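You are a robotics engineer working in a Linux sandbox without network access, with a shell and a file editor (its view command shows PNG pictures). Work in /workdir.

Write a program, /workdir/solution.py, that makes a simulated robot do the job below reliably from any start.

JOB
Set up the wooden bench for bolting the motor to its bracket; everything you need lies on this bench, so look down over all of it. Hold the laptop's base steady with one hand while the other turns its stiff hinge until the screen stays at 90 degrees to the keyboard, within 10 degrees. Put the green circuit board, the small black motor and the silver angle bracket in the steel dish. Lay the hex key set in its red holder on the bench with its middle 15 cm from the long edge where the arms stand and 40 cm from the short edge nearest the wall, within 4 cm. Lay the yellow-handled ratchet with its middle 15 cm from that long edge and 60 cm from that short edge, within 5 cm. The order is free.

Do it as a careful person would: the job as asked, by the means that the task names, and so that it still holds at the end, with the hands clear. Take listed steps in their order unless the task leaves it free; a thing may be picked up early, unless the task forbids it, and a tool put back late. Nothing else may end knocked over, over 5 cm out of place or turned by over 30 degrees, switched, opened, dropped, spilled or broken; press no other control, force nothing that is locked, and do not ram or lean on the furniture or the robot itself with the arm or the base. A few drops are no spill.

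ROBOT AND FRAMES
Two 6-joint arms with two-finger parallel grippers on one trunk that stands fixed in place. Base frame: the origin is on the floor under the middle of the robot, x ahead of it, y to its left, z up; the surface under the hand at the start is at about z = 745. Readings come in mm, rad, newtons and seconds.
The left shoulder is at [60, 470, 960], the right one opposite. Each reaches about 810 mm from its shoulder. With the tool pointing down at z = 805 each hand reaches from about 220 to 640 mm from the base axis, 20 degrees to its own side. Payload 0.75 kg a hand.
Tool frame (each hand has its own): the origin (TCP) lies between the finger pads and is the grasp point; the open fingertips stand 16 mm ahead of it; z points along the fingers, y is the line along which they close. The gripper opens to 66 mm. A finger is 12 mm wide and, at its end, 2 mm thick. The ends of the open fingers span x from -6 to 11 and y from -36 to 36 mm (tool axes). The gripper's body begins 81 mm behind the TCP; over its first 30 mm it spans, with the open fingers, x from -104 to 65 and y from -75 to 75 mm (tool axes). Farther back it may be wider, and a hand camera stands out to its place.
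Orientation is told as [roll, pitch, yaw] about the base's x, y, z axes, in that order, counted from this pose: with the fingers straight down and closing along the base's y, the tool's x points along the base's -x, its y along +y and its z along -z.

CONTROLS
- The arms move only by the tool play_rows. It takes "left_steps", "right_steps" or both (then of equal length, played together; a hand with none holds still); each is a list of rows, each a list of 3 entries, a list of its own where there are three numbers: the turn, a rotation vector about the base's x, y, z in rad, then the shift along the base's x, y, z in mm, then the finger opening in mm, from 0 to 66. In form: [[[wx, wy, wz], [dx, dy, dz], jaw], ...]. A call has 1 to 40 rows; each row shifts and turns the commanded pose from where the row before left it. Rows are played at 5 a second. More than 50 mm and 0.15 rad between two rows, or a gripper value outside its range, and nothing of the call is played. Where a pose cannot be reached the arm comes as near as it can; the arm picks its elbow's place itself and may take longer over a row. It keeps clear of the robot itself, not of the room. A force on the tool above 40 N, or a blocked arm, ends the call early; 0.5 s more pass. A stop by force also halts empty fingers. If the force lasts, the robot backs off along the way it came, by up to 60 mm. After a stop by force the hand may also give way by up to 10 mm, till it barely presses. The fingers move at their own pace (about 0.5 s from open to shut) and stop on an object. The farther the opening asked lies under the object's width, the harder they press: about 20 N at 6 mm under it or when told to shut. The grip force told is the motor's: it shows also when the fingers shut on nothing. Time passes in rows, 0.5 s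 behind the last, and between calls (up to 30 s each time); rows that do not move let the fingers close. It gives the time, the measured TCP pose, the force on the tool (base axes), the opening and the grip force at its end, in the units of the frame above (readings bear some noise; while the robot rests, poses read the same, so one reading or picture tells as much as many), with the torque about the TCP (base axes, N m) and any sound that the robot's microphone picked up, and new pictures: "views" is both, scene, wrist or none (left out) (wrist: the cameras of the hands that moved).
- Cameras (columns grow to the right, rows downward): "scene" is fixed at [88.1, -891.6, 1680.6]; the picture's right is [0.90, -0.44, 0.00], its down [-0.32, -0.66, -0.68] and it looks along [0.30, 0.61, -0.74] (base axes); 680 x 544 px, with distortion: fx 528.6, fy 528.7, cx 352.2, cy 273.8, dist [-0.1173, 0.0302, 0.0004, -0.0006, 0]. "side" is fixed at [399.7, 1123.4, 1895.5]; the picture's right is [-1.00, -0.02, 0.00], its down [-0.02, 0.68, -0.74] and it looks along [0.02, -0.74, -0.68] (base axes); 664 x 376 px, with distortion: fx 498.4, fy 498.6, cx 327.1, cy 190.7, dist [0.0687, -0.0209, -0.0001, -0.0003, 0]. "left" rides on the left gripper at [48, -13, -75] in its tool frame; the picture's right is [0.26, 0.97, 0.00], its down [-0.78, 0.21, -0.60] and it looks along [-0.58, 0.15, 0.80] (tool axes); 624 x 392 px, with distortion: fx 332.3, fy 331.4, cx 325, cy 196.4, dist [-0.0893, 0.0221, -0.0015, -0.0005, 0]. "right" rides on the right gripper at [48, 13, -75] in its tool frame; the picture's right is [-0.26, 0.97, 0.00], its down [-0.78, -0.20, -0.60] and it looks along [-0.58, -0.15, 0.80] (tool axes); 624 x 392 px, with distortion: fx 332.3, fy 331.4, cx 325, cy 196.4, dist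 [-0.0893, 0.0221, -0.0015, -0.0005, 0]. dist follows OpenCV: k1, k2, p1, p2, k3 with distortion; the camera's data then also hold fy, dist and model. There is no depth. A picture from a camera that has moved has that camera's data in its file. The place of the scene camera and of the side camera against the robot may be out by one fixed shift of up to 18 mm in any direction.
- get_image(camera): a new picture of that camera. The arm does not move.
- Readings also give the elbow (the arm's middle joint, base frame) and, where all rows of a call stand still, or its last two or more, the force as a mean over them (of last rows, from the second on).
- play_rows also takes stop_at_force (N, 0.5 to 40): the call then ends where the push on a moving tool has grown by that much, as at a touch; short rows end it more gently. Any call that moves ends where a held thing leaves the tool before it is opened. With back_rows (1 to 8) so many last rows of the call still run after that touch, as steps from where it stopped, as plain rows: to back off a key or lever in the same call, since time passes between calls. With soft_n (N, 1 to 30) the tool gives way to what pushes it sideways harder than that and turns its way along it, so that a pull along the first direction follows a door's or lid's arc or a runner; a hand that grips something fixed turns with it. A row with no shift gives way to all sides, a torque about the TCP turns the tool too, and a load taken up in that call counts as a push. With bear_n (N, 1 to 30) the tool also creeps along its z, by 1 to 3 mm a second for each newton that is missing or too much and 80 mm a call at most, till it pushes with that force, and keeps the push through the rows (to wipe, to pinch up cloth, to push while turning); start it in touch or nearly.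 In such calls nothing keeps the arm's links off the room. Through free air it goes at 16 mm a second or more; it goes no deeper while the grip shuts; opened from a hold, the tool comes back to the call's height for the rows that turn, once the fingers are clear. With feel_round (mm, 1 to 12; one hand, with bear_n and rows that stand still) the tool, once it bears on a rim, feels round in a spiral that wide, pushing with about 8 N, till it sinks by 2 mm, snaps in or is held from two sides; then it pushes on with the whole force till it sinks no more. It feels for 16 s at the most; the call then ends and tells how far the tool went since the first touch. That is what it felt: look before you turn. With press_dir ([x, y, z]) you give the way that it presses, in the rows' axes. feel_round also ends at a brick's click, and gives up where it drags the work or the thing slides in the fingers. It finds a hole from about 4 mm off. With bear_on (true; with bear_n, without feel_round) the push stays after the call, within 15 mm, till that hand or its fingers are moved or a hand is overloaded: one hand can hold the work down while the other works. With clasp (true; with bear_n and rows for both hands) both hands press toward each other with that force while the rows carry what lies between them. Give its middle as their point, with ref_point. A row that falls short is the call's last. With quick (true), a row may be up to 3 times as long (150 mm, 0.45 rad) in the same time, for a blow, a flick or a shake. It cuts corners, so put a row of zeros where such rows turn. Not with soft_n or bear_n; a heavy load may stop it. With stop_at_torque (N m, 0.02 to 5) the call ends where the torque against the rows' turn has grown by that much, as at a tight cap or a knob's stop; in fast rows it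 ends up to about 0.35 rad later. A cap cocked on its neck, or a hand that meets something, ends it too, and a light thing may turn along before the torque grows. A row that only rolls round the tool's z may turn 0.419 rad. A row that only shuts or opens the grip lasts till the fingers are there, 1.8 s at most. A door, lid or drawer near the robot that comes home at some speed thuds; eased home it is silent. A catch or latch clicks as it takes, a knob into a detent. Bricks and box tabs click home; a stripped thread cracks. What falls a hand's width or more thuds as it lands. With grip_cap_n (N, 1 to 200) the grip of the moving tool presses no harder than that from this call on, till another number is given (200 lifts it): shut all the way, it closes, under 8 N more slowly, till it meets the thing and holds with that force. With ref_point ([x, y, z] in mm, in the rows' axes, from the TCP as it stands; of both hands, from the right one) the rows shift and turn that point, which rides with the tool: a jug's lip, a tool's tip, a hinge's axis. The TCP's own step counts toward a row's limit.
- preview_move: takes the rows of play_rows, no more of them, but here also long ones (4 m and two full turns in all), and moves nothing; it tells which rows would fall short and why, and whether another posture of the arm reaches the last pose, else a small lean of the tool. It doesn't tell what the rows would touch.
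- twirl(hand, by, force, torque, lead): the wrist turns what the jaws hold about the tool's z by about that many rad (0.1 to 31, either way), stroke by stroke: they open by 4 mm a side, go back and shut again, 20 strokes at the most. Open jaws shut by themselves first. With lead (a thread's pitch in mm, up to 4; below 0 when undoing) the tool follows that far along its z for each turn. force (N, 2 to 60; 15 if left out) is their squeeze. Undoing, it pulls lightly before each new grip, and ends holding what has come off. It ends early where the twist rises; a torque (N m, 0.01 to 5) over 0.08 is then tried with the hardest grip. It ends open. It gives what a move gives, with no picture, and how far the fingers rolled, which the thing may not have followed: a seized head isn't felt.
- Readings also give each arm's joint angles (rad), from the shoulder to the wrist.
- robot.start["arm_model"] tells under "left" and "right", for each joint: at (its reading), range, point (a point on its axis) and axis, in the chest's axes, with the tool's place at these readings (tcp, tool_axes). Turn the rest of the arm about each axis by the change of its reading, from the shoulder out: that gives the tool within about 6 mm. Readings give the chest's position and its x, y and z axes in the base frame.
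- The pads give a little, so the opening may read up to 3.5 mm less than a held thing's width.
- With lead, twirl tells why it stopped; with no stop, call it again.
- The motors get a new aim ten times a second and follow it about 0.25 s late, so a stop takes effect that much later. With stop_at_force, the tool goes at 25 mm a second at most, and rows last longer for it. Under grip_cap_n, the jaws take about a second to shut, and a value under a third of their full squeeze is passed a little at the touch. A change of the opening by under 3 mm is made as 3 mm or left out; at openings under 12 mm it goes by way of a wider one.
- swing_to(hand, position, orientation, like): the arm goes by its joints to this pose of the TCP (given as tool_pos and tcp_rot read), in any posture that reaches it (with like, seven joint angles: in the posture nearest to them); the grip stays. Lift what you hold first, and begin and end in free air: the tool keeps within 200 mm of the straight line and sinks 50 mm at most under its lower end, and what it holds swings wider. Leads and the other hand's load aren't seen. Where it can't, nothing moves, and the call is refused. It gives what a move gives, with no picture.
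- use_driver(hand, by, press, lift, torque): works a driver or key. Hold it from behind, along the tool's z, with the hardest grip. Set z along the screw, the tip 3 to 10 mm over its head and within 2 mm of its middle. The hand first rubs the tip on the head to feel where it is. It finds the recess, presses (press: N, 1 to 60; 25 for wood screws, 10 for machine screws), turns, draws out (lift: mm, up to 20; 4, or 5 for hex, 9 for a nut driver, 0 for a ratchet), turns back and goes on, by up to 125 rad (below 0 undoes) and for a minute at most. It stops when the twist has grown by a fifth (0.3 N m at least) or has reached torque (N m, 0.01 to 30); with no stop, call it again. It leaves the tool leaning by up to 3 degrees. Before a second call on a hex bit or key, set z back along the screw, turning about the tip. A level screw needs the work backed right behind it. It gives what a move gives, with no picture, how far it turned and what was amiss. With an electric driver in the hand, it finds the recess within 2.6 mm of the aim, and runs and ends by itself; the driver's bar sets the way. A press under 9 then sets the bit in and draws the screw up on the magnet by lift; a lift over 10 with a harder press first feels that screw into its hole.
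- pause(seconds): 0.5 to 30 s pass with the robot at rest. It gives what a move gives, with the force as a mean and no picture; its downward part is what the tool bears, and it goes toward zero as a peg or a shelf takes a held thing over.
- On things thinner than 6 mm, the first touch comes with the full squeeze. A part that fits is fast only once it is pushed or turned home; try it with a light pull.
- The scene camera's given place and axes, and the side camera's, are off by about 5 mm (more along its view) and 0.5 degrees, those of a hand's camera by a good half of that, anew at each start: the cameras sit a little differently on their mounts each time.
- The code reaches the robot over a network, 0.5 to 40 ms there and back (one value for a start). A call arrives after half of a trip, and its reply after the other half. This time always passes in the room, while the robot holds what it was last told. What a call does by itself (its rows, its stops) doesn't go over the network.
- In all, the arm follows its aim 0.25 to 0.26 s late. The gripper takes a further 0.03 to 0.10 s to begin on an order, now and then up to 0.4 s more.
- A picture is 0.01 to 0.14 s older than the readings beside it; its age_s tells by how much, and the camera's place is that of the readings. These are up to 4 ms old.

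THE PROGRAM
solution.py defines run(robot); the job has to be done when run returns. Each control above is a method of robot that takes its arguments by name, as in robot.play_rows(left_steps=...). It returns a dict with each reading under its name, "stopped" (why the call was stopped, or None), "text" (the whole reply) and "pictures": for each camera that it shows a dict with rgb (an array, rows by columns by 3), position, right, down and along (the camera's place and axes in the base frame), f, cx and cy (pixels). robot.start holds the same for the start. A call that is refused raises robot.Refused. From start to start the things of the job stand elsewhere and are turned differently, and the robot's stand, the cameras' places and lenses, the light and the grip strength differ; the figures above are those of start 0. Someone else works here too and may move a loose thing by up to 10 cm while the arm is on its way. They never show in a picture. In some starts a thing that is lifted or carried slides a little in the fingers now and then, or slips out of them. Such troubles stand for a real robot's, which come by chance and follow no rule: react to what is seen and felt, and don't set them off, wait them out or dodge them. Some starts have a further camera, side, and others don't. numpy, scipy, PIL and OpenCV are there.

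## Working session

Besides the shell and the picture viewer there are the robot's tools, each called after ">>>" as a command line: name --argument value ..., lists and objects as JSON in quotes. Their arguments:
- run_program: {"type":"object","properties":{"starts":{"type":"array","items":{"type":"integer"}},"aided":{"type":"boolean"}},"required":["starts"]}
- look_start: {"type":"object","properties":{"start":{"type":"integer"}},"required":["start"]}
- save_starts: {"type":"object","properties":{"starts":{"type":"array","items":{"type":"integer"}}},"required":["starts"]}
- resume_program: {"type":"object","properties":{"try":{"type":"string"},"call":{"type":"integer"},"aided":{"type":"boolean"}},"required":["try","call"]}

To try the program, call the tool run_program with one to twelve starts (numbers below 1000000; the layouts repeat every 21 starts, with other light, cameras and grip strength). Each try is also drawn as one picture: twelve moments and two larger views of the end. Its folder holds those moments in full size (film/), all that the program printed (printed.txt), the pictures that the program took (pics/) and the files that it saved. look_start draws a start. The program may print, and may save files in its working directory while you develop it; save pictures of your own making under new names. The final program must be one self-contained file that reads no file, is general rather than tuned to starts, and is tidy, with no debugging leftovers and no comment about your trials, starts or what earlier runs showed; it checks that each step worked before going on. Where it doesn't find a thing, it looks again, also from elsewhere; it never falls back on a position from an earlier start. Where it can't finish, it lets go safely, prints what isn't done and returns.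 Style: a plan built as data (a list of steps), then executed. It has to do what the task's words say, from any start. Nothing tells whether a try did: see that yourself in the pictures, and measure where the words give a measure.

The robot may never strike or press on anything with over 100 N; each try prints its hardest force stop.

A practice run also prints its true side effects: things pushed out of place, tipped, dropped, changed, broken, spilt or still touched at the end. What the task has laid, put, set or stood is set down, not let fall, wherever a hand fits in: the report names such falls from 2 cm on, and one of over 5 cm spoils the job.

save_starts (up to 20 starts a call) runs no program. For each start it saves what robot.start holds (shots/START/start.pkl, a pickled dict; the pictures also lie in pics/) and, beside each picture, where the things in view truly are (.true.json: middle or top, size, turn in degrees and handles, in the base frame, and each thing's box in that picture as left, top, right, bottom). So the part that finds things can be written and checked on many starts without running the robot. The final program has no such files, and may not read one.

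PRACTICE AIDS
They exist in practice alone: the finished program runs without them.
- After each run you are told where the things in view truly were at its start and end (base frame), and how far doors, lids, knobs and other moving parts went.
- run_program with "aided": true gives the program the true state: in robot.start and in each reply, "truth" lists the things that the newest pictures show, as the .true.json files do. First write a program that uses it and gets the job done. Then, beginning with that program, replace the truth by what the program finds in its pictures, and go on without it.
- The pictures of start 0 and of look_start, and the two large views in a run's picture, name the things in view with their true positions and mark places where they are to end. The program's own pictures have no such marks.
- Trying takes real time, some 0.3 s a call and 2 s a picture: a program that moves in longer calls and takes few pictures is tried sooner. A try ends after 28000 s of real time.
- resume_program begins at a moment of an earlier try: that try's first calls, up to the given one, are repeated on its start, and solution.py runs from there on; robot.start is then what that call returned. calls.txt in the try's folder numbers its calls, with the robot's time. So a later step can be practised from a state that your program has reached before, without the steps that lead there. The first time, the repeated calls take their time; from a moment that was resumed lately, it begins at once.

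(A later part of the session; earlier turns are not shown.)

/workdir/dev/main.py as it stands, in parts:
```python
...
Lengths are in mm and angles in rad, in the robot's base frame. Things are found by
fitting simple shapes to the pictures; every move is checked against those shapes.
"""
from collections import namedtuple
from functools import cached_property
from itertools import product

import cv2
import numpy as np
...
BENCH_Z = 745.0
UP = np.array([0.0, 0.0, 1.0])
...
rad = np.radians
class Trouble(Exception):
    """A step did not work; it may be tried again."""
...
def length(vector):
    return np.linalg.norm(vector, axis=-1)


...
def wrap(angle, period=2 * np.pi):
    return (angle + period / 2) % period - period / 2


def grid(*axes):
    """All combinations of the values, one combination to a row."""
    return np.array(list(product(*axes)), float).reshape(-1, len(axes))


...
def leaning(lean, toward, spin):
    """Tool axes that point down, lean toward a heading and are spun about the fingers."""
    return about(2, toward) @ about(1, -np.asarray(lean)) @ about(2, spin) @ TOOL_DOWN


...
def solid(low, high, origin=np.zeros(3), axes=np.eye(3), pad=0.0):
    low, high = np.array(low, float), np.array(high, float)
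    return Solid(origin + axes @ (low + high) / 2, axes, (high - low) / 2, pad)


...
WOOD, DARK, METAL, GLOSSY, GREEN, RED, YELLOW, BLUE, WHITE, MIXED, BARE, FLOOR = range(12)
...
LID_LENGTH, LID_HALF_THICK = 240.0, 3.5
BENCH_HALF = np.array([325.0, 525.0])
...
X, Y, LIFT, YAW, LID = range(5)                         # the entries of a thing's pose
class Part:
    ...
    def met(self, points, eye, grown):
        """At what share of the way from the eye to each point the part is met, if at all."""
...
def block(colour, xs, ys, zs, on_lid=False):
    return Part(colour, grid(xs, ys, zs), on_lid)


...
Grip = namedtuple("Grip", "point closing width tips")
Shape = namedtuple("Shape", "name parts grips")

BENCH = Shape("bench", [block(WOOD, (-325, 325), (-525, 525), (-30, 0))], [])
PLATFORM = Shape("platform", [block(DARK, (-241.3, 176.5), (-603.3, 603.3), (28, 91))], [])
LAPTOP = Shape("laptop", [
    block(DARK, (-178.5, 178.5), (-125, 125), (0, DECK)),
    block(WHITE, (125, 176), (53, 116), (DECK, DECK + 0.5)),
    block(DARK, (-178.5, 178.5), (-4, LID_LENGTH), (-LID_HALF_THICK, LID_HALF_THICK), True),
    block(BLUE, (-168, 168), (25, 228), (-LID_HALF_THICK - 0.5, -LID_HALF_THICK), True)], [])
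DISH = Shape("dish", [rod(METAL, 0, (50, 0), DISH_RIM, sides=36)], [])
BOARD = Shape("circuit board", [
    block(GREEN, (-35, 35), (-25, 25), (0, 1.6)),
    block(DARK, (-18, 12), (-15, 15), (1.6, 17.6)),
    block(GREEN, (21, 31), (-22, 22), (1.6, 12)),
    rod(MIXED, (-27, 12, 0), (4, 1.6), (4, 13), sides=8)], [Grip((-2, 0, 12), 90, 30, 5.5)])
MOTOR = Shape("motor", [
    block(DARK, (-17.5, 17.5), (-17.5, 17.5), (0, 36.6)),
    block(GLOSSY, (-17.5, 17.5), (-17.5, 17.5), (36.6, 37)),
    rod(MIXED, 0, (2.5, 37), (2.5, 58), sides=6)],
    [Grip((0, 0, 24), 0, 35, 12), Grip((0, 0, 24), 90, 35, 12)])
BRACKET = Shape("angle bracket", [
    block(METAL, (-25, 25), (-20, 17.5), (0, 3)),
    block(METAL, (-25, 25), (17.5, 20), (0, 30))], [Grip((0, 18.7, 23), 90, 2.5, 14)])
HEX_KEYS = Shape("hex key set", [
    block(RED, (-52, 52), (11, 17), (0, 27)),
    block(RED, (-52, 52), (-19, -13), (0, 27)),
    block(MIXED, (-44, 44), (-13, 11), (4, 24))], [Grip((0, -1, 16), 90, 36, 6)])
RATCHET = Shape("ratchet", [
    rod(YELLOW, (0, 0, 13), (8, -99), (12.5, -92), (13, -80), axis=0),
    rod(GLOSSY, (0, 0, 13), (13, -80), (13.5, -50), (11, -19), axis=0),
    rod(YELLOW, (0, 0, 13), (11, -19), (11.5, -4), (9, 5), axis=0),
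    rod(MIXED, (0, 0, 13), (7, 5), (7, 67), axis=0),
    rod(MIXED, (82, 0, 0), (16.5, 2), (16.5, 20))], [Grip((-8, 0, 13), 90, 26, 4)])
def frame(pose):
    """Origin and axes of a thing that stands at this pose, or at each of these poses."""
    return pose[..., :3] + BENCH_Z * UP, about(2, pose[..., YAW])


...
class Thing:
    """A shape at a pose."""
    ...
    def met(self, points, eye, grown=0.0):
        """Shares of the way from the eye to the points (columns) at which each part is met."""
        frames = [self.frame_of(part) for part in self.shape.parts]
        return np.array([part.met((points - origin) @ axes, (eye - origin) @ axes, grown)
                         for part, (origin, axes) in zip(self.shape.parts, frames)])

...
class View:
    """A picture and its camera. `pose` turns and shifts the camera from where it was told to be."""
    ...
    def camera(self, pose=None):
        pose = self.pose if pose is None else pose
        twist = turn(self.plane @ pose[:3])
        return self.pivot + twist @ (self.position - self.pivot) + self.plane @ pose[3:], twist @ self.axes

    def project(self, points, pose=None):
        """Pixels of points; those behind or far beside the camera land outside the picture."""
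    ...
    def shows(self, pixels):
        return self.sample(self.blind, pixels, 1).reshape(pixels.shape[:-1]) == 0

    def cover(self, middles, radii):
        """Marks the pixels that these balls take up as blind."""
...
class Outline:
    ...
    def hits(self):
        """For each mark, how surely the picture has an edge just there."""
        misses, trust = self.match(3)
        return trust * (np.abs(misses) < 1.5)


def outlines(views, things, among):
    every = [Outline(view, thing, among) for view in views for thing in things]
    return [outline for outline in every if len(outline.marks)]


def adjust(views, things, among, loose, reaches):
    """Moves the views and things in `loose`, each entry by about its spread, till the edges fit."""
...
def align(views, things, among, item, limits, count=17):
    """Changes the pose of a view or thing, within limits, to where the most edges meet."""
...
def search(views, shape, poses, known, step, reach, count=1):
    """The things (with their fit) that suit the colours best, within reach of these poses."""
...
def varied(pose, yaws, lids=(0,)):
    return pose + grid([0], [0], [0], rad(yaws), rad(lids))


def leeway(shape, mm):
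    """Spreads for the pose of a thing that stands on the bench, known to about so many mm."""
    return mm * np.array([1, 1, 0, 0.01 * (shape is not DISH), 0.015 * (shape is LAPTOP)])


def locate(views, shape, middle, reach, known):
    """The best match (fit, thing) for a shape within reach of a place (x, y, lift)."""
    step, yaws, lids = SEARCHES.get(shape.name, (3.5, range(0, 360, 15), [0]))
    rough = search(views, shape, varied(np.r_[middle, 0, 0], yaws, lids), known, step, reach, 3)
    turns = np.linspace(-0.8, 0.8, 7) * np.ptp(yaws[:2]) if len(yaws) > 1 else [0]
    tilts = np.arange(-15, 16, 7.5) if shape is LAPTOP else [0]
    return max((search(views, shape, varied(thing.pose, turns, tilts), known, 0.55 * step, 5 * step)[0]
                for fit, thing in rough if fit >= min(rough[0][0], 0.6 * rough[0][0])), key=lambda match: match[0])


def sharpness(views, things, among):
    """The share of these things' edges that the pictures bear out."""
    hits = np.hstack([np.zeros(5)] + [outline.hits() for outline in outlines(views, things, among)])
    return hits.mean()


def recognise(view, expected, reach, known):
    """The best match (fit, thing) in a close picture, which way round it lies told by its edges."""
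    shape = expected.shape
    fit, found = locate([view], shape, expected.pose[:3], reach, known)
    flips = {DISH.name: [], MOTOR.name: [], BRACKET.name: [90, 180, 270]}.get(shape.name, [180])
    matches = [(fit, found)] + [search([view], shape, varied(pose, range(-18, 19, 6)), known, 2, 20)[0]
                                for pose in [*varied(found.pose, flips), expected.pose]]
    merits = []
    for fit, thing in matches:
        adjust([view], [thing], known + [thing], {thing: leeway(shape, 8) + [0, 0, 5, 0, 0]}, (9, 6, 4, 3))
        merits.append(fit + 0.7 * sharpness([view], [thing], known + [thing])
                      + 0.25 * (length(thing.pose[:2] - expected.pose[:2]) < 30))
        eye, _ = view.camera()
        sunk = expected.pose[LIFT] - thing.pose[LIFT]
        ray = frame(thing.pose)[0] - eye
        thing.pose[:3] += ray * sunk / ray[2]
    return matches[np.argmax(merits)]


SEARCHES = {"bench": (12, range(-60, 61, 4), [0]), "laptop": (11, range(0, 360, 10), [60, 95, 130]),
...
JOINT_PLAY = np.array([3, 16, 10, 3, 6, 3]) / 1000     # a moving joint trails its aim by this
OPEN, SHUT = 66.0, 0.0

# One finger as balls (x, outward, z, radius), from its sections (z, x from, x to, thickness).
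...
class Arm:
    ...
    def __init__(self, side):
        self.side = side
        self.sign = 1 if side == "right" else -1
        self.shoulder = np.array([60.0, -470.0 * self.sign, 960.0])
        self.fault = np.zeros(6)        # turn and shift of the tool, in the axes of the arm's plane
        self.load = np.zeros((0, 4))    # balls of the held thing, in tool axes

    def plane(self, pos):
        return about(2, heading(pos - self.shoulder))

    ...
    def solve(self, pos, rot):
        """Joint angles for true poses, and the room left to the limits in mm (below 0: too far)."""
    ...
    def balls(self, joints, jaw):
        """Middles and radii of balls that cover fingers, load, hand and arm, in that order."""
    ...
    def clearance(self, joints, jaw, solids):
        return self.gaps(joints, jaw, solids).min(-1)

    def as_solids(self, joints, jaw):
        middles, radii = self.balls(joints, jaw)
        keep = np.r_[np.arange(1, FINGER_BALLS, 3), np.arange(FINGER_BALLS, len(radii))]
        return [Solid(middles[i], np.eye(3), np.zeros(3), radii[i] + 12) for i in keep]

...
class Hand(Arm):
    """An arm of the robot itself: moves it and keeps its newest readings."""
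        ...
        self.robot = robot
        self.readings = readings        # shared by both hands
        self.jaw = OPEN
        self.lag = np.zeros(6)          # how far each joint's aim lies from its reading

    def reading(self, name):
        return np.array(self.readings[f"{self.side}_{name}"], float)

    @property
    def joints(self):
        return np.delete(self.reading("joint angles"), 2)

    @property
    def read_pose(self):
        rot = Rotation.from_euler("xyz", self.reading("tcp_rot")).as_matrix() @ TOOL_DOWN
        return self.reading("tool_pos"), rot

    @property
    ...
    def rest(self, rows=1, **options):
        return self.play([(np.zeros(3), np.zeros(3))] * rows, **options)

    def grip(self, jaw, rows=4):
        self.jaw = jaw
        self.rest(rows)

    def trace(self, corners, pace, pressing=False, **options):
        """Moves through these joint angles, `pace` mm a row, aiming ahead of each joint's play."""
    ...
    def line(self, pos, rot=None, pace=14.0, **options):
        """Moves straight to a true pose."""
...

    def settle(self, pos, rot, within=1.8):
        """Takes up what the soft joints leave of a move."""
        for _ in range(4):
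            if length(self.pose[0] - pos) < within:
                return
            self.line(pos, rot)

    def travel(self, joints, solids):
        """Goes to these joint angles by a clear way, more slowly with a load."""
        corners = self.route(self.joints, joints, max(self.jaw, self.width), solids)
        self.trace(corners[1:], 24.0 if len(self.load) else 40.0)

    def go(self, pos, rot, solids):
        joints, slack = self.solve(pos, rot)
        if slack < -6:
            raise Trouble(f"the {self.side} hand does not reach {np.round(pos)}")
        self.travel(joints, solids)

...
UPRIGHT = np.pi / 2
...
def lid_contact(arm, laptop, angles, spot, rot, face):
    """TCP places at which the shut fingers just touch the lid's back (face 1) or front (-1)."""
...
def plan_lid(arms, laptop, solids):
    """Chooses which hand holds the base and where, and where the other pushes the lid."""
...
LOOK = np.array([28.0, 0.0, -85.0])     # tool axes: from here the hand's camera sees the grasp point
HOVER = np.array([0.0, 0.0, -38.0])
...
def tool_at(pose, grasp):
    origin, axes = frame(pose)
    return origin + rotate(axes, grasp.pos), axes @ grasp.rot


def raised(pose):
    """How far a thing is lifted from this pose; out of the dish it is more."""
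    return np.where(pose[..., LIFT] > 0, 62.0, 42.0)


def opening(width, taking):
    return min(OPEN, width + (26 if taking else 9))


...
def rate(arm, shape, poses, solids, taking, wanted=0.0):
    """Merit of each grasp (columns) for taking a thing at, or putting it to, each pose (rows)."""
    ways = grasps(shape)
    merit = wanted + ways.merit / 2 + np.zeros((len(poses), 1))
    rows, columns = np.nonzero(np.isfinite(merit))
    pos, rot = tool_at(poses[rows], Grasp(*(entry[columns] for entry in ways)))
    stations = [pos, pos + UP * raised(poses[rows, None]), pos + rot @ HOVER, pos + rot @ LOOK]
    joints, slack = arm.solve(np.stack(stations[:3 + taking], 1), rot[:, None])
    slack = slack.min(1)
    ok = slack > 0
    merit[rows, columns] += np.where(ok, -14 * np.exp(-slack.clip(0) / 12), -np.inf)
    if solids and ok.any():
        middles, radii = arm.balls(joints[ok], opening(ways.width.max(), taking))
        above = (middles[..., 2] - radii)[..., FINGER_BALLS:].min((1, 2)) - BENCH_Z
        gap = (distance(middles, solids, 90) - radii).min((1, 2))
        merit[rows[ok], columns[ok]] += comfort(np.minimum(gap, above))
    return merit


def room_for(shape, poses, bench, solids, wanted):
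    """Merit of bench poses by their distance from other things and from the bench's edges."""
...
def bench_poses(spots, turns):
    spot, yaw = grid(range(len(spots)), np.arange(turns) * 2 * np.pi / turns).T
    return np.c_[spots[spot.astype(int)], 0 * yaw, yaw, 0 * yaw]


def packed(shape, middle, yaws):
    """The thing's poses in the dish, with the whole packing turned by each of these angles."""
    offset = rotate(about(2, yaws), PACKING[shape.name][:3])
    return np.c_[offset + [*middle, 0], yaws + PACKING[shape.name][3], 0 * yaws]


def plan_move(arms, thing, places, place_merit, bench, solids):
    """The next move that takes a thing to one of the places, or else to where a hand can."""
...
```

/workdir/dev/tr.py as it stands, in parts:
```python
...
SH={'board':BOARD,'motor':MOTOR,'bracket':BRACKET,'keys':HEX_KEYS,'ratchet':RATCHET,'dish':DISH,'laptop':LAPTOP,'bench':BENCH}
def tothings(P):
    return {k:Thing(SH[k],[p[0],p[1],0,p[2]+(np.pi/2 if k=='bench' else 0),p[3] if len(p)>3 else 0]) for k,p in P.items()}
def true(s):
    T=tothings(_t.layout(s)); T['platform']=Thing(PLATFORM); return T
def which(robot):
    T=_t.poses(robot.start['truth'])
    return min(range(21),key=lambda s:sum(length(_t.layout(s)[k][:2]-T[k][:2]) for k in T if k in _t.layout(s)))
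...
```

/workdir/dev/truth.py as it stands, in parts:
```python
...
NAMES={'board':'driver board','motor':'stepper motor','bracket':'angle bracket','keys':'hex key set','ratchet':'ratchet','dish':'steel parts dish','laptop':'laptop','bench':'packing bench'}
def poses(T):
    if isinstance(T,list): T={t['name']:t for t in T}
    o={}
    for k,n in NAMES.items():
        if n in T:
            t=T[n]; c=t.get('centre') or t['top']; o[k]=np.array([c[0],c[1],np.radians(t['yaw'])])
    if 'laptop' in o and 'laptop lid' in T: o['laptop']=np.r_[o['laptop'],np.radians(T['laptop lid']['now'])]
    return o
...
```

```bash
cd /workdir; python - <<'E'
p='src/b_shapes.py'; s=open(p).read()
s=s.replace('Shape = namedtuple("Shape", "name parts grips")','# A shape looks the same again after a turn by `period` degrees.\nShape = namedtuple("Shape", "name parts grips period", defaults=([], 360))')
s=s.replace("(-30, 0))], [])","(-30, 0))])").replace("(28, 91))], [])","(28, 91))])").replace("-LID_HALF_THICK), True)], [])","-LID_HALF_THICK), True)])")
s=s.replace("sides=36)], [])","sides=36)], period=10)")
s=s.replace("Grip((0, 0, 24), 90, 35, 12)])","Grip((0, 0, 24), 90, 35, 12)], 90)")
s=s.replace("""    block(RED, (-52, 52), (11, 17), (0, 27)),
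    block(RED, (-52, 52), (-19, -13), (0, 27)),
    block(MIXED, (-44, 44), (-13, 11), (4, 24))], [Grip((0, -1, 16), 90, 36, 6)])""","""    block(RED, (-52, 52), (12, 18), (0, 27)),
    block(RED, (-52, 52), (-18, -12), (0, 27)),
    block(MIXED, (-44, 44), (-12, 12), (4, 24))], [Grip((0, 0, 16), 90, 36, 6)], 180)""")
open(p,'w').write(s)
p='src/c_view.py'; s=open(p).read()
a=s.index("def leeway("); s=s[:a]+'''def leeway(shape, mm):
    """Spreads for the pose of a thing that stands on the bench, known to about so many mm."""
    return mm * np.array([1, 1, 0, 0.01 * (shape is not DISH), 0.015 * (shape is LAPTOP)])


# The size of a cell, and the turns and lid angles that a first search tries.
SEARCHES = {BENCH.name: (12, range(-60, 61, 4), [0]),
            LAPTOP.name: (11, range(0, 360, 10), [60, 95, 130]),
            DISH.name: (5, [0], [0]),
            RATCHET.name: (4, range(0, 360, 10), [0])}


def locate(views, shape, middle, reach, known):
    """The best match (fit, thing) for a shape within reach of a place (x, y, lift)."""
    step, yaws, lids = SEARCHES.get(shape.name, (3.5, range(0, shape.period, 15), [0]))
    rough = search(views, shape, varied(np.r_[middle, 0, 0], yaws, lids), known, step, reach, 3)
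    turns = np.linspace(-0.8, 0.8, 7) * np.ptp(yaws[:2]) if len(yaws) > 1 else [0]
    tilts = np.arange(-15, 16, 7.5) if shape is LAPTOP else [0]
    return max((search(views, shape, varied(thing.pose, turns, tilts), known, 0.55 * step, 5 * step)[0]
                for fit, thing in rough if fit >= min(rough[0][0], 0.6 * rough[0][0])), key=itemgetter(0))


def sharpness(views, things, among):
    """The share of these things' edges that the pictures bear out."""
    return np.hstack([np.zeros(5)] + [outline.hits() for outline in outlines(views, things, among)]).mean()


def recognise(view, expected, reach, known):
    """The best match (fit, thing) in a close picture; its edges tell which way round it lies."""
    shape, (eye, _) = expected.shape, view.camera()
    matches = [locate([view], shape, expected.pose[:3], reach, known)]
    flips = range(0, shape.period, 90 if shape is BRACKET else 180)[1:]
    for pose in [*varied(matches[0][1].pose, flips), expected.pose]:
        matches += search([view], shape, varied(pose, [0] if shape is DISH else range(-18, 19, 6)), known, 2, 20)
    merits = []
    for fit, thing in matches:
        adjust([view], [thing], known + [thing], {thing: leeway(shape, 8) + 5 * np.eye(5)[LIFT]}, (9, 6, 4, 3))
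        merits.append(fit + 0.7 * sharpness([view], [thing], known + [thing])
                      + 0.25 * (length(thing.pose[:2] - expected.pose[:2]) < 30))
        ray = frame(thing.pose)[0] - eye
        thing.pose[:3] += ray * (expected.pose[LIFT] - thing.pose[LIFT]) / ray[2]
        thing.pose[LIFT] = expected.pose[LIFT]
        thing.pose[YAW] = expected.pose[YAW] + wrap(thing.pose[YAW] - expected.pose[YAW], rad(shape.period))
    return matches[np.argmax(merits)]


'''
open(p,'w').write(s)
p='src/a_base.py'; s=open(p).read()
s=s.replace("from itertools import product\n","from itertools import product\nfrom operator import itemgetter\n")
s=s.replace("from functools import cached_property\n","from contextlib import suppress\nfrom functools import cached_property\n")
open(p,'w').write(s)
E
cat > src/g_world.py <<'E'
# ------------------------------------------------------------------ what the robot knows of the bench

LOOSE = (DISH, HEX_KEYS, BOARD, RATCHET, MOTOR, BRACKET)
SEEN = 0.25             # the fit, for each picture that shows a thing, from which it counts as seen
UNEXPLORED = solid((180, -1500, 0), (1500, 1500, 1015))


def spread(radians, mm):
    """Spreads for the pose of a camera."""
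    return np.repeat([radians, mm], 3)


class Workplace:
    """The two hands, and the things as the pictures have last shown them."""

    def __init__(self, robot):
        self.robot = robot
        readings = dict(robot.start)
        self.hands = [Hand(robot, side, readings) for side in ("left", "right")]
        self.things = {PLATFORM.name: Thing(PLATFORM)}
        self.mounts = {}        # how the fixed cameras differ from their given places
        self.sights = {hand: (self.hand_view(hand, robot.start), hand.pose) for hand in self.hands}

    def __getitem__(self, shape):
        return self.things[shape.name]

    def __contains__(self, shape):
        return shape.name in self.things

    def note(self, thing):
        self.things[thing.shape.name] = thing

    def forget(self, shape):
        self.things.pop(shape.name, None)

    def known(self, *without):
        names = [shape.name for shape in without]
        return [thing for name, thing in self.things.items() if name not in names]

    def solids(self, *without):
        unknown = [] if LAPTOP in self else [UNEXPLORED]
        return [one for thing in self.known(*without) for one in thing.solids()] + unknown

    def other(self, hand):
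        return self.hands[hand is self.hands[0]]

    def obstacles(self, hand):
        other = self.other(hand)
        return self.solids() + other.as_solids(other.joints, other.width)

    def park(self, *hands):
        for hand in hands or self.hands:
            if np.abs(hand.joints - PARKED).max() > 0.1:
                hand.travel(PARKED, self.obstacles(hand))

    # ---- pictures

    def covered(self, view):
        for hand in self.hands:
            view.cover(*hand.balls(hand.joints, hand.width))
        return view

    def hand_view(self, hand, reply=None):
        picture = (reply or self.robot.get_image(camera=hand.side))["pictures"][hand.side]
        pos, _ = hand.read_pose
        return self.covered(View(picture, pos, hand.plane(pos), hand.fault))

    def fixed_views(self):
        """Pictures of the fixed cameras, which are set right by the robot's own platform."""
        views, platform = [], [self[PLATFORM]]
        for name in ("scene", "side"):
            if name in self.robot.start["pictures"]:
                view = self.covered(View(self.robot.get_image(camera=name)["pictures"][name]))
                if name not in self.mounts:
                    align([view], platform, platform, view, spread(0.025, 0), 9)
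                    adjust([view], platform, platform, {view: spread(0.008, 10)}, (8, 6, 4, 3))
                view.pose = self.mounts.setdefault(name, view.pose)
                views.append(view)
        return views

    def calibrate(self, hand, doubt=0.05):
        """Learns from the hand's picture of known things how its readings are out."""
        view, known = self.hand_view(hand), self.known()
        before = sharpness([view], known, known)
        align([view], known, known, view, spread(doubt, 0))
        adjust([view], known, known, {view: spread(doubt / 2, 6)}, (12, 9, 7, 5, 4, 3))
        if sharpness([view], known, known) > max(before, 0.25):
            hand.fault = view.pose
        view.pose = hand.fault.copy()
        return view

    def overview(self, hand, spots, wanted):
        """Takes the hand to where its camera sees most of the wanted spots, and looks."""
        out, toward, high, spin = grid((200, 280, 360, 440), hand.sign * rad(range(-15, 91, 15)),
                                       (1010, 1090), rad(range(-160, 161, 20))).T
        pos = hand.shoulder * [1, 1, 0] + np.c_[out * np.cos(toward), out * np.sin(toward), high]
        rot = leaning(0 * out, toward, spin)
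        joints, slack = hand.solve(pos, rot)
        free = np.flatnonzero((slack > 5) & (hand.clearance(joints, OPEN, self.obstacles(hand)) > 45))
        sight, (origin, axes) = self.sights[hand]
        eyes = pos + rot @ ((sight.position - origin) @ axes)
        worth = np.array([sight.shows(sight.project(origin + (spots - pos[i]) @ rot[i] @ axes.T))
                          * (self[LAPTOP].met(spots, eyes[i]).min(0) > 1)
                          * ((eyes[i, 2] - BENCH_Z) / length(spots - eyes[i])).clip(max=0.8) ** 2 for i in free])
        if not len(free):
            raise Trouble(f"no place for the {hand.side} hand to look from")
        best = (worth @ wanted).argmax()
        wanted *= 1 - 1.2 * worth[best]
        hand.jaw = OPEN
        hand.travel(joints[free[best]], self.obstacles(hand))
        return self.calibrate(hand, 0.06 if hand.fault.any() else 0.12)

    # ---- finding things

    def find_furniture(self, views):
        """Finds the bench and the laptop."""
        rim = self[PLATFORM].points(6) + BENCH_Z * UP
        for view in views:
            view.cover(rim, np.full(len(rim), 8))
        for shape, reach in ((BENCH, (200, 350)), (LAPTOP, (350, 520))):
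            middle = self[BENCH].pose[:3] if shape is LAPTOP else (540, 0, 0)
            fit, thing = locate(views, shape, middle, reach, self.known(shape))
            if fit < 0.1:
                raise Trouble(f"the {shape.name} is not to be seen")
            self.note(thing)
            adjust(views, [thing], self.known(), {thing: leeway(shape, 10)}, (6, 5, 4, 3))

    def find_loose(self, views, shapes):
        """Finds these things on the bench; the motor and the bracket can pass for each other."""
        def find(order, known):
            matches = []
            for shape in order:
                fit, thing = locate(views, shape, self[BENCH].pose[:3] - [50, 0, 0], (330, 560), known)
                adjust(views, [thing], known + [thing], {thing: leeway(shape, 6)}, (4, 3))
                if fit > SEEN * max(1, len(outlines(views, [thing], known + [thing])) * 0.8):
                    matches.append((fit, thing))
                    known = known + [thing]
            return matches

        alike = [shape for shape in shapes if shape is MOTOR or shape is BRACKET]
        for _, thing in find(shapes[:len(shapes) - len(alike)], self.known()):
            self.note(thing)
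        orders = [find(order, self.known()) for order in permutations(alike)]
        for _, thing in max(orders, key=lambda matches: sum(fit for fit, _ in matches)):
            self.note(thing)

    def survey(self, shapes, rounds):
        """Looks over the bench from more and more places till these things are found."""
        self.park()
        views = self.fixed_views()
        if LAPTOP not in self:
            self.find_furniture(views)
        middle, axes = frame(self[BENCH].pose)
        spots = middle + grid(range(-305, 306, 30), range(-505, 506, 30), [10]) @ axes.T
        wanted = 1.0 * (np.min([length(spots - hand.shoulder) for hand in self.hands], 0) < 780)
        for _ in range(rounds):
            for hand in self.hands:
                self.park(self.other(hand))
                views.append(self.overview(hand, spots, wanted))
            self.find_loose(views, [shape for shape in LOOSE if shape not in self])
            if all(shape in self for shape in shapes):
                return

    def need(self, *shapes):
        """Makes sure that the places of these things are known."""
        if any(shape not in self for shape in shapes):
            self.survey(shapes, 3)
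        for shape in shapes:
            if shape not in self:
                raise Trouble(f"the {shape.name} is not to be seen")

    def inspect(self, hand, shape):
        """Finds a thing afresh in the hand's own picture, and so relative to the fingers."""
        view, expected = self.hand_view(hand), self[shape]
        inside = expected.pose[LIFT] > 0
        known = self.known(shape, DISH) if inside else self.known(shape)
        fit, thing = recognise(view, expected, 25 if inside else 115, known)
        every = known + [thing]
        adjust([view], every, every, {view: spread(0.02, 5), thing: leeway(shape, 20)}, (12, 9, 7, 5, 4, 3))
        if fit + 0.5 * sharpness([view], [thing], every) < 0.45:
            self.forget(shape)
            raise Trouble(f"the {shape.name} is not where it was")
        hand.fault = view.pose
        self.note(thing)
        return thing

    def measure_laptop(self):
        """Finds the laptop and its lid's angle afresh with the fixed cameras."""
        views, known = self.fixed_views(), self.known(LAPTOP)
        _, laptop = locate(views, LAPTOP, self[LAPTOP].pose[:3], 120, known)
        adjust(views, [laptop], known + [laptop], {laptop: leeway(LAPTOP, 10)}, (6, 5, 4, 3))
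        self.note(laptop)
        return laptop.pose


E
cat > src/h_skills.py <<'E'
# ------------------------------------------------------------------ turning the screen

def shifted(pose, other, mm, degrees):
    return length(pose[:2] - other[:2]) > mm or abs(wrap(pose[YAW] - other[YAW])) > rad(degrees)


def screen_is_upright(work):
    return LAPTOP in work and abs(work[LAPTOP].pose[LID] - UPRIGHT) < rad(6)


def turn_screen(work):
    """One hand presses on the palm rest while the other pushes the lid near its top edge."""
    work.need(LAPTOP)
    laptop = work[LAPTOP].pose.copy()
    holder, pos, rot, pusher, spot, push_rot, face = plan_lid(work.hands, laptop, work.solids(LAPTOP, BENCH))

    def contact(*angles):
        return lid_contact(pusher, laptop, np.array(angles), spot, push_rot, face)[0]

    work.park(pusher)
    holder.jaw = pusher.jaw = SHUT
    holder.go(pos + 50 * UP, rot, work.obstacles(holder))
    if shifted(work.measure_laptop(), laptop, 14, 4):
        raise Trouble("the laptop is not where it was")
    work.calibrate(holder)
    holder.settle(pos + 25 * UP, rot, 4)
    holder.line(pos + 5 * UP, rot, 8)
    holder.rest(10, bear_n=10, press_dir=[0, 0, -1], bear_on=True)
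    if length(holder.pose[0] - pos) > 22:
        raise Trouble("the hand has not come to rest on the laptop's base")
    pusher.go(contact(laptop[LID] + face * 0.16)[0], push_rot, work.obstacles(pusher))
    angle, aim = laptop[LID], UPRIGHT
    for _ in range(3):
        path, _ = pusher.solve(contact(*np.linspace(angle, aim, 8)), push_rot)
        pusher.trace(path, 8, pressing=True)
        left = work.measure_laptop()[LID] - UPRIGHT
        if face * left < rad(3):
            break
        angle, aim = aim, aim - np.clip(left, -rad(12), rad(12))
    pusher.settle(contact(aim + face * 0.2)[0], push_rot, 12)
    work.park(pusher)
    holder.settle(pos + 50 * UP, rot, 12)
    work.park(holder)
    work.measure_laptop()


# ------------------------------------------------------------------ moving things

def take(work, shape, hand, grasp):
    """Looks closely, grips and lifts; returns the grasp as it came out."""
    planned = work[shape].pose
    work.park(work.other(hand))
    hand.jaw = OPEN
    pos, rot = tool_at(planned, grasp)
    hand.go(pos + rot @ LOOK, rot, work.obstacles(hand))
    for station in (HOVER, np.zeros(3)):
        thing = work.inspect(hand, shape)
        if shifted(thing.pose, planned, 22, 14):
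            raise Trouble(f"the {shape.name} lies otherwise than planned")
        pos, rot = tool_at(thing.pose, grasp)
        hand.jaw = opening(grasp.width, True)
        hand.settle(pos + rot @ HOVER, rot)
    hand.line(pos, rot, 9)
    hand.settle(pos, rot, 3, 1)
    hand.grip(SHUT)
    if not -5 < hand.width - grasp.width < 5:
        raise Trouble(f"the fingers have missed the {shape.name}")
    (pos, rot), (origin, axes) = hand.pose, frame(thing.pose)
    points = origin + thing.points(20) @ axes.T
    hand.load = np.c_[(points - pos) @ rot, np.full(len(points), 3)]
    work.forget(shape)
    hand.settle(pos + UP * raised(thing.pose), rot, 10)
    return grasp._replace(pos=(pos - origin) @ axes)


def put(work, shape, hand, grasp, place):
    """Carries the held thing to its place, sets it down there and looks at it."""
    pos, rot = tool_at(place, grasp)
    hand.go(pos + UP * raised(place), rot, work.obstacles(hand))
    if place[LIFT] > 0:
        before = work[DISH].pose
        place = place + np.r_[work.inspect(hand, DISH).pose[:2] - before[:2], 0, 0, 0]
        pos, rot = tool_at(place, grasp)
    else:
        work.calibrate(hand, 0.03)
    hand.settle(pos + UP * (raised(place) - 15), rot)
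    hand.line(pos - 6 * UP, rot, 7, pressing=True)
    hand.grip(opening(grasp.width, False))
    hand.load = NO_LOAD
    work.note(Thing(shape, place))
    hand.settle(hand.pose[0] + rot @ HOVER, rot, 12)
    hand.line(pos + rot @ LOOK, rot)
    hand.grip(OPEN)
    work.inspect(hand, shape)


def move_thing(work, shape, places, merit):
    """Takes a thing to the best of these places, or one leg of the way."""
    move = plan_move(work.hands, work[shape], places, merit, work[BENCH], work.solids(shape, BENCH))
    grasp = take(work, shape, move.hand, move.grasp)
    put(work, shape, move.hand, grasp, move.place)


def is_in_dish(work, shape):
    return shape in work and DISH in work and length(work[shape].pose[:2] - work[DISH].pose[:2]) < 50


def put_in_dish(work, shape):
    work.need(shape, DISH)
    middle = work[DISH].pose[:2]
    if is_in_dish(work, BOARD):
        yaws = work[BOARD].pose[YAW] + np.zeros(1)
    else:
        yaws = np.arange(24) * np.pi / 12
    places, merit = packed(shape, middle, yaws), np.zeros(len(yaws))
    if len(yaws) > 1:
        for k in range(len(yaws)):
            solids = work.solids(BENCH, BOARD, BRACKET, MOTOR)
            for each in (BOARD, BRACKET, MOTOR):
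                pose = packed(each, middle, yaws[k:k + 1])
                if each is not shape:
                    merit[k] += max(-60, *(rate(hand, each, pose, solids, False).max() for hand in work.hands))
                solids = solids + Thing(each, pose[0]).solids()
    move_thing(work, shape, places, merit)


def bench_spot(work, from_long_edge, from_short_edge):
    """A place measured from the edge where the arms stand and from the wall's end of the bench."""
    middle, axes = frame(work[BENCH].pose)
    return (middle + axes @ [from_long_edge - BENCH_HALF[0], BENCH_HALF[1] - from_short_edge, 0])[:2]


def is_laid(work, shape, spot, within):
    return shape in work and length(work[shape].pose[:2] - bench_spot(work, *spot)) < 0.6 * within


def lay(work, shape, spot, within):
    work.need(shape)
    goal = bench_spot(work, *spot)
    places = bench_poses(goal + grid(*[np.array([0, -0.25, 0.25]) * within] * 2), 24)
    room = room_for(shape, places, work[BENCH], work.solids(shape, BENCH), 30)
    move_thing(work, shape, places, room - 0.7 * length(places[:, :2] - goal))


def back_off(work):
    """After trouble: lets go, and draws the hands back from whatever they are near."""
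    for hand in work.hands:
        with suppress(Trouble):
            pos, rot = hand.pose
            if hand.clearance(hand.joints, hand.width, work.solids()) < 20:
                hand.grip(min(OPEN, hand.width + 12))
                hand.load = NO_LOAD
                hand.settle(pos + rot @ HOVER, rot, 12)
            hand.load = NO_LOAD


E
cat > src/i_plan.py <<'E'
# ------------------------------------------------------------------ the job

Step = namedtuple("Step", "text action check details")

PLAN = [
    Step("turn the laptop's screen to 90 degrees", turn_screen, screen_is_upright, {}),
    Step("put the circuit board in the dish", put_in_dish, is_in_dish, dict(shape=BOARD)),
    Step("put the angle bracket in the dish", put_in_dish, is_in_dish, dict(shape=BRACKET)),
    Step("put the motor in the dish", put_in_dish, is_in_dish, dict(shape=MOTOR)),
    Step("lay the hex key set at its place", lay, is_laid, dict(shape=HEX_KEYS, spot=(150, 400), within=40)),
    Step("lay the ratchet at its place", lay, is_laid, dict(shape=RATCHET, spot=(150, 600), within=50)),
]
TRIES = 4


def run(robot):
    work = Workplace(robot)
    for step in PLAN:
        for _ in range(TRIES):
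            if step.check(work, **step.details):
                break
            try:
                step.action(work, **step.details)
            except Trouble as trouble:
                print(f"{step.text}: {trouble}")
                back_off(work)
    work.park()
    for step in PLAN:
        if not step.check(work, **step.details):
            print(f"NOT DONE: {step.text}")
E
python - <<'E'
p='/workdir/src/d_arm.py'; s=open(p).read()
a=s.index("    @property\n    def parked"); s=s[:a].rstrip()+"\n\n\n"
s=s.replace("OPEN, SHUT = 66.0, 0.0\n","PARKED = np.array([1.62, -0.55, 2.05, 0.0, 1.64, 0.0])     # over the platform, out of the cameras' way\nOPEN, SHUT = 66.0, 0.0\nNO_LOAD = np.zeros((0, 4))\n")
s=s.replace("self.load = np.zeros((0, 4))    #","self.load = NO_LOAD             #")
s=s.replace("def settle(self, pos, rot, within=1.8):","def settle(self, pos, rot, within=2.0, moves=4):").replace("for _ in range(4):\n            if length(self.pose","for _ in range(moves):\n            if length(self.pose")
s=s.replace("def grip(self, jaw, rows=4):\n        self.jaw = jaw\n        self.rest(rows)","def grip(self, jaw):\n        self.jaw = jaw\n        self.rest(3)")
open(p,'w').write(s)
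p='/workdir/src/a_base.py'; s=open(p).read()
s=s.replace("from itertools import product\n","from itertools import permutations, product\n"); open(p,'w').write(s)
p='/workdir/src/f_moves.py'; s=open(p).read()
s=s.replace("np.stack(stations[:3 + taking], 1)","np.stack(stations, 1)"); open(p,'w').write(s)
E
cat > dev/diag.py <<'E'
"""Dev wrapper: runs main with diagnostics against the truth (the program itself never sees it)."""
from tr import *
import main, time, functools, truth as _t
KEY={sh.name:k for k,sh in SH.items()}
S=dict(T={},raw={},t0=time.time(),rd={}); LOG=[]
class Spy:
    def __init__(s,r): s.r=r; s.Refused=r.Refused; s.start=r.start; s.eat(r.start); s.n=0
    def eat(s,d):
        if d.get('truth'):
            for t in d['truth']: S['raw'][t['name']]=t
            S['T'].update(tothings(_t.poses(S['raw'])))
        if 'time' in d: S['rd']=d
    def __getattr__(s,n):
        def f(**k):
            d=getattr(s.r,n)(**k); s.eat(d); s.n+=1
            if d.get('stopped'): P('   STOP',str(d['stopped'])[:150])
            if 'sound' in d.get('text',''): P('   SOUND',[l for l in d['text'].split('\n') if 'sound' in l])
            return d
        return f
def P(*a): print(f"[{S['spy'].n if 'spy' in S else 0} {S['rd'].get('time',0):.0f}s]",*a,flush=True)
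def err(t):
    k=KEY.get(t.shape.name)
    if k not in S['T']: return f'{k and k[:3]}:?'
    d=t.pose-S['T'][k].pose; a=np.degrees(wrap(d[3],rad(t.shape.period))) if k!='dish' else 0
    return f"{k[:3]}:{d[0]:.0f},{d[1]:.0f},{a:.0f}°"+(f",lid{np.degrees(t.pose[4]):.0f}/{np.degrees(S['T'][k].pose[4]):.0f}" if k=='laptop' else '')+('!!' if length(d[:2])>20 or abs(a)>20 else '')
def raw(shape):
    t=S['raw'].get(_t.NAMES[KEY[shape.name]]); return t and (t['centre'],t['yaw'],t['tilt'],t['foot_top_z'])
def flt(h): return f"fault {np.degrees(h.fault[:3])} {h.fault[3:]}"
def wrapm(o,n,after,before=None):
    f=getattr(o,n)
    @functools.wraps(f)
    def g(*a,**k):
        if before: before(*a,**k)
        r=f(*a,**k); after(r,*a,**k); return r
    setattr(o,n,g)
def keep(r,w,*a):
    for v in (r if isinstance(r,list) else [r]):
        LOG.append(dict(pic=v.picture,pivot=v.pivot,plane=v.plane,pose=v.pose.copy(),blind=v.blind,n=S['spy'].n,things={n:(t.shape.name,t.pose.copy()) for n,t in w.things.items()},truth={k:t.pose.copy() for k,t in S['T'].items()},view=v))
W=main.Workplace
def install(verbose):
    wrapm(W,'hand_view',keep); wrapm(W,'fixed_views',keep)
    wrapm(W,'find_furniture',lambda r,w,v:P('furniture',err(w[BENCH]),err(w[LAPTOP])))
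    wrapm(W,'find_loose',lambda r,w,v,sh:P('loose',len(v),*[err(w[s]) if s in w else s.name+':none' for s in sh]))
    wrapm(W,'measure_laptop',lambda r,w:P(' laptop',err(w[LAPTOP])))
    wrapm(main,'recognise',lambda r,v,e,re,k:S.update(fit=r[0],sharp=sharpness([v],[r[1]],k+[r[1]])))
    wrapm(W,'inspect',lambda r,w,h,s:verbose and P('  inspect',h.side[0],err(r),f"fit {S['fit']:.2f}/{S['sharp']:.2f}",flt(h)))
    wrapm(W,'calibrate',lambda r,w,h,*a:verbose and P('  calibrate',h.side[0],f'{sharpness([r],w.known(),w.known()):.2f}',flt(h)))
    wrapm(main,'plan_move',lambda m,*a:P('move',a[1].shape.name,m.hand.side,'final' if m.final else 'relay',f'lean {np.degrees(np.arccos(-m.grasp.rot[2,2])):.0f} roll {np.degrees(m.grasp.rot[2,1]):.0f}',m.place[:3],round(np.degrees(m.place[3]))))
    wrapm(main,'take',lambda r,w,s,h,g:P(' took',f'w {h.width:.1f} off',r.pos-g.pos))
    wrapm(main,'put',lambda r,w,s,h,g,p:P(' put',raw(s)))
    if verbose>1:
        wrapm(Hand,'line',lambda r,h,pos,*a,**k:P('    line',h.side[0],'miss',h.pose[0]-pos,'F',h.reading('force')))
        wrapm(Hand,'grip',lambda r,h,j:P('    grip',j,h.width,h.pose[0]))
def run(robot,verbose=1):
    S['spy']=Spy(robot)
    if robot.start.get('truth'):
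        for k,t in true(which(robot)).items(): S['T'].setdefault(k,t)
    install(verbose)
    try: main.run(S['spy'])
    finally:
        P('end; cpu',round(time.process_time()),'wall',round(time.time()-S['t0']))
        for l in LOG: l['after']=l.pop('view').pose.copy()
        pickle.dump(LOG,open('log.pkl','wb'))
E
cat > solution.py <<'E'
import sys; sys.path.insert(0,'/workdir/dev')
import diag
def run(robot): diag.run(robot,2)
E
sh dev/build.sh; cd dev; python -c "import diag"; rm -rf ../runs/00* ../runs/011* ../runs/012*; df -h /workdir | tail -1
```

```text
/dev/vda        252G  2.4G   79G   3% /
```

>>> run_program --starts '[4]' --aided true

```text
start 4: the program ran to its end; ended at 446 s after 190 calls; force stops 0; side effects: none; picture: runs/014_start4/film.png
truly, at the start (base frame, mm): laptop middle [669.0, -113.0, 754.0], turned -8.0 degrees; laptop lid middle [641.0, -308.0, 857.0], turned to 130.3 degrees (shut 0.0, open 135.0); driver board middle [370.0, 81.0, 754.0], turned -39.0 degrees; steel parts dish middle [548.0, 253.0, 767.0], turned 147.0 degrees; stepper motor middle [375.0, -264.0, 774.0], turned -124.0 degrees; angle bracket middle [390.0, -163.0, 760.0], turned 70.0 degrees; hex key set middle [230.0, 274.0, 759.0], turned -74.0 degrees; packing bench top [525.0, -75.0, 745.0], turned -90.0 degrees; ratchet middle [391.0, -413.0, 761.0], turned 38.0 degrees
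truly, at the end (base frame, mm): laptop middle [669.0, -113.0, 754.0], turned -8.0 degrees; laptop lid middle [653.0, -226.0, 886.0], turned to 86.8 degrees (shut 0.0, open 135.0); driver board middle [543.0, 265.0, 758.0], turned -166.0 degrees; steel parts dish middle [547.0, 255.0, 767.0], turned 146.0 degrees; stepper motor middle [546.0, 222.0, 786.0], turned 16.0 degrees; angle bracket middle [557.0, 229.0, 770.0], turned -165.0 degrees; hex key set middle [364.0, 51.0, 759.0], turned 138.0 degrees; packing bench top [525.0, -75.0, 745.0], turned -90.0 degrees; ratchet middle [354.0, -148.0, 761.0], turned 119.0 degrees
truly, parts that move: laptop lid turns from 0 (shut) to 135 (open) degrees: 130.3 at the start, 86.8 to 130.5 on the way, 86.8 at the end; laptop power button slides from 0 (shut) to 2 (open) mm: -0 at the start, -0 to -0 on the way, -0 at the end
     line l miss [-3.1  0.5  3. ] F [ 0.8 -3.   5.7]
[154 368s]     line l miss [ 0.6 -0.7 -0.3] F [-7.1  6.4  4.9]
[155 368s]   inspect l key:-0,-1,1° fit 0.66/0.44 fault [-0.9  1.2 -1.4] [-5.   0.5  3.2]
[156 372s]     line l miss [-3.   2.6 -0.8] F [ 2.6 -1.6  5.9]
[157 373s]     line l miss [-1.6  1.5 -0.7] F [-5.6  6.2  1.9]
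[158 374s]     grip 0.0 37.8 [231.2 271.9 771.2]
[159 376s]     line l miss [-1.3 -1.4  0.5] F [  0.5   1.3 -11.7]
[159 376s]  took w 36.4 off [ 1.5  1.  -0.5]
[161 382s]   calibrate l 0.52 fault [-1.6  0.  -1.8] [-2.3 -3.2  0.8]
[162 384s]     line l miss [ 1.2 -0.9  0.3] F [ 2.9 -5.8  1. ]
[163 386s]     line l miss [ 3.7 -1.6  9.4] F [-2.4  4.7 23.6]
[164 389s]     grip 45 45.7 [352.1  48.  774.9]
[165 391s]     line l miss [ -3.4   5.7 -14.6] F [ 3.2 -6.9 -7.4]
[166 392s]     line l miss [ 2.  -3.7  1.7] F [ 0.7 -0.5 -6.1]
[167 395s]     line l miss [ 1.3 -2.2  5.7] F [  6.3 -12.9  -5.8]
[168 396s]     grip 66.0 65.9 [302.8  70.2 850.8]
[169 396s]   inspect l key:-14,-12,0° fit 0.73/0.53 fault [-2.2 -1.1 -1.2] [-1.2 -4.6 -2.7]
[169 396s]  put ([364.0, 51.0, 759.0], 138.0, 0, [745.0, 773.0])
[169 396s] move ratchet right final lean 0 roll 0 [ 350.1 -150.1    0. ] 120
[172 409s]   inspect r rat:-4,5,3° fit 0.58/0.41 fault [ 4.4 -2.4 -0.4] [-1.4  4.8  1. ]
[173 413s]     line r miss [-2.9  0.9 -3.5] F [-11.8  -3.2   5.1]
[174 414s]     line r miss [-2.8 -0.5 -4.3] F [14.5  4.2 -7.3]
[175 416s]     line r miss [-0.6 -0.2  0. ] F [ 0.5  0.7 -8.7]
[176 416s]   inspect r rat:1,7,1° fit 0.46/0.45 fault [ 4.7 -2.6 -0.4] [-1.4  5.3  2.3]
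[177 419s]     line r miss [-0.7  0.7  0.2] F [-12.5  -4.5   2.5]
[178 421s]     line r miss [-2.3 -0.5  0.5] F [-5.2 -1.2  6.4]
[179 423s]     grip 0.0 22.3 [ 384.  -412.3  765. ]
[180 425s]     line r miss [-2.   0.1 -2.9] F [ -1.7  -0.1 -14.7]
[180 425s]  took w 22.3 off [-2.1  0.1 -0. ]
[182 429s]   calibrate r 0.26 fault [ 4.8 -3.  -0.2] [-2.3  5.7  2.8]
[183 431s]     line r miss [-0.3  1.5 -0.6] F [-11.5 -13.5   4.5]
[184 433s]     line r miss [1.1 1.2 5.4] F [ 2.4  2.5 17.8]
[185 434s]     grip 35 34.6 [ 359.2 -156.   764.3]
[186 436s]     line r miss [-2.8 -0.6 -3.9] F [ -1.5  -1.6 -10.1]
[187 438s]     line r miss [-2.1  0.9  1.7] F [12.1 13.  -5.7]
[188 440s]     grip 66.0 65.9 [ 366.8 -182.1  852. ]
[189 440s]   inspect r rat:-2,-0,0° fit 0.64/0.42 fault [ 4.  -2.9 -0.4] [-1.5  4.4  0.3]
[189 440s]  put ([354.0, -148.0, 761.0], 119.0, 0, [745.0, 777.0])
[190 446s] end; cpu 110 wall 602
```

View /workdir/runs/014_start4/film.png

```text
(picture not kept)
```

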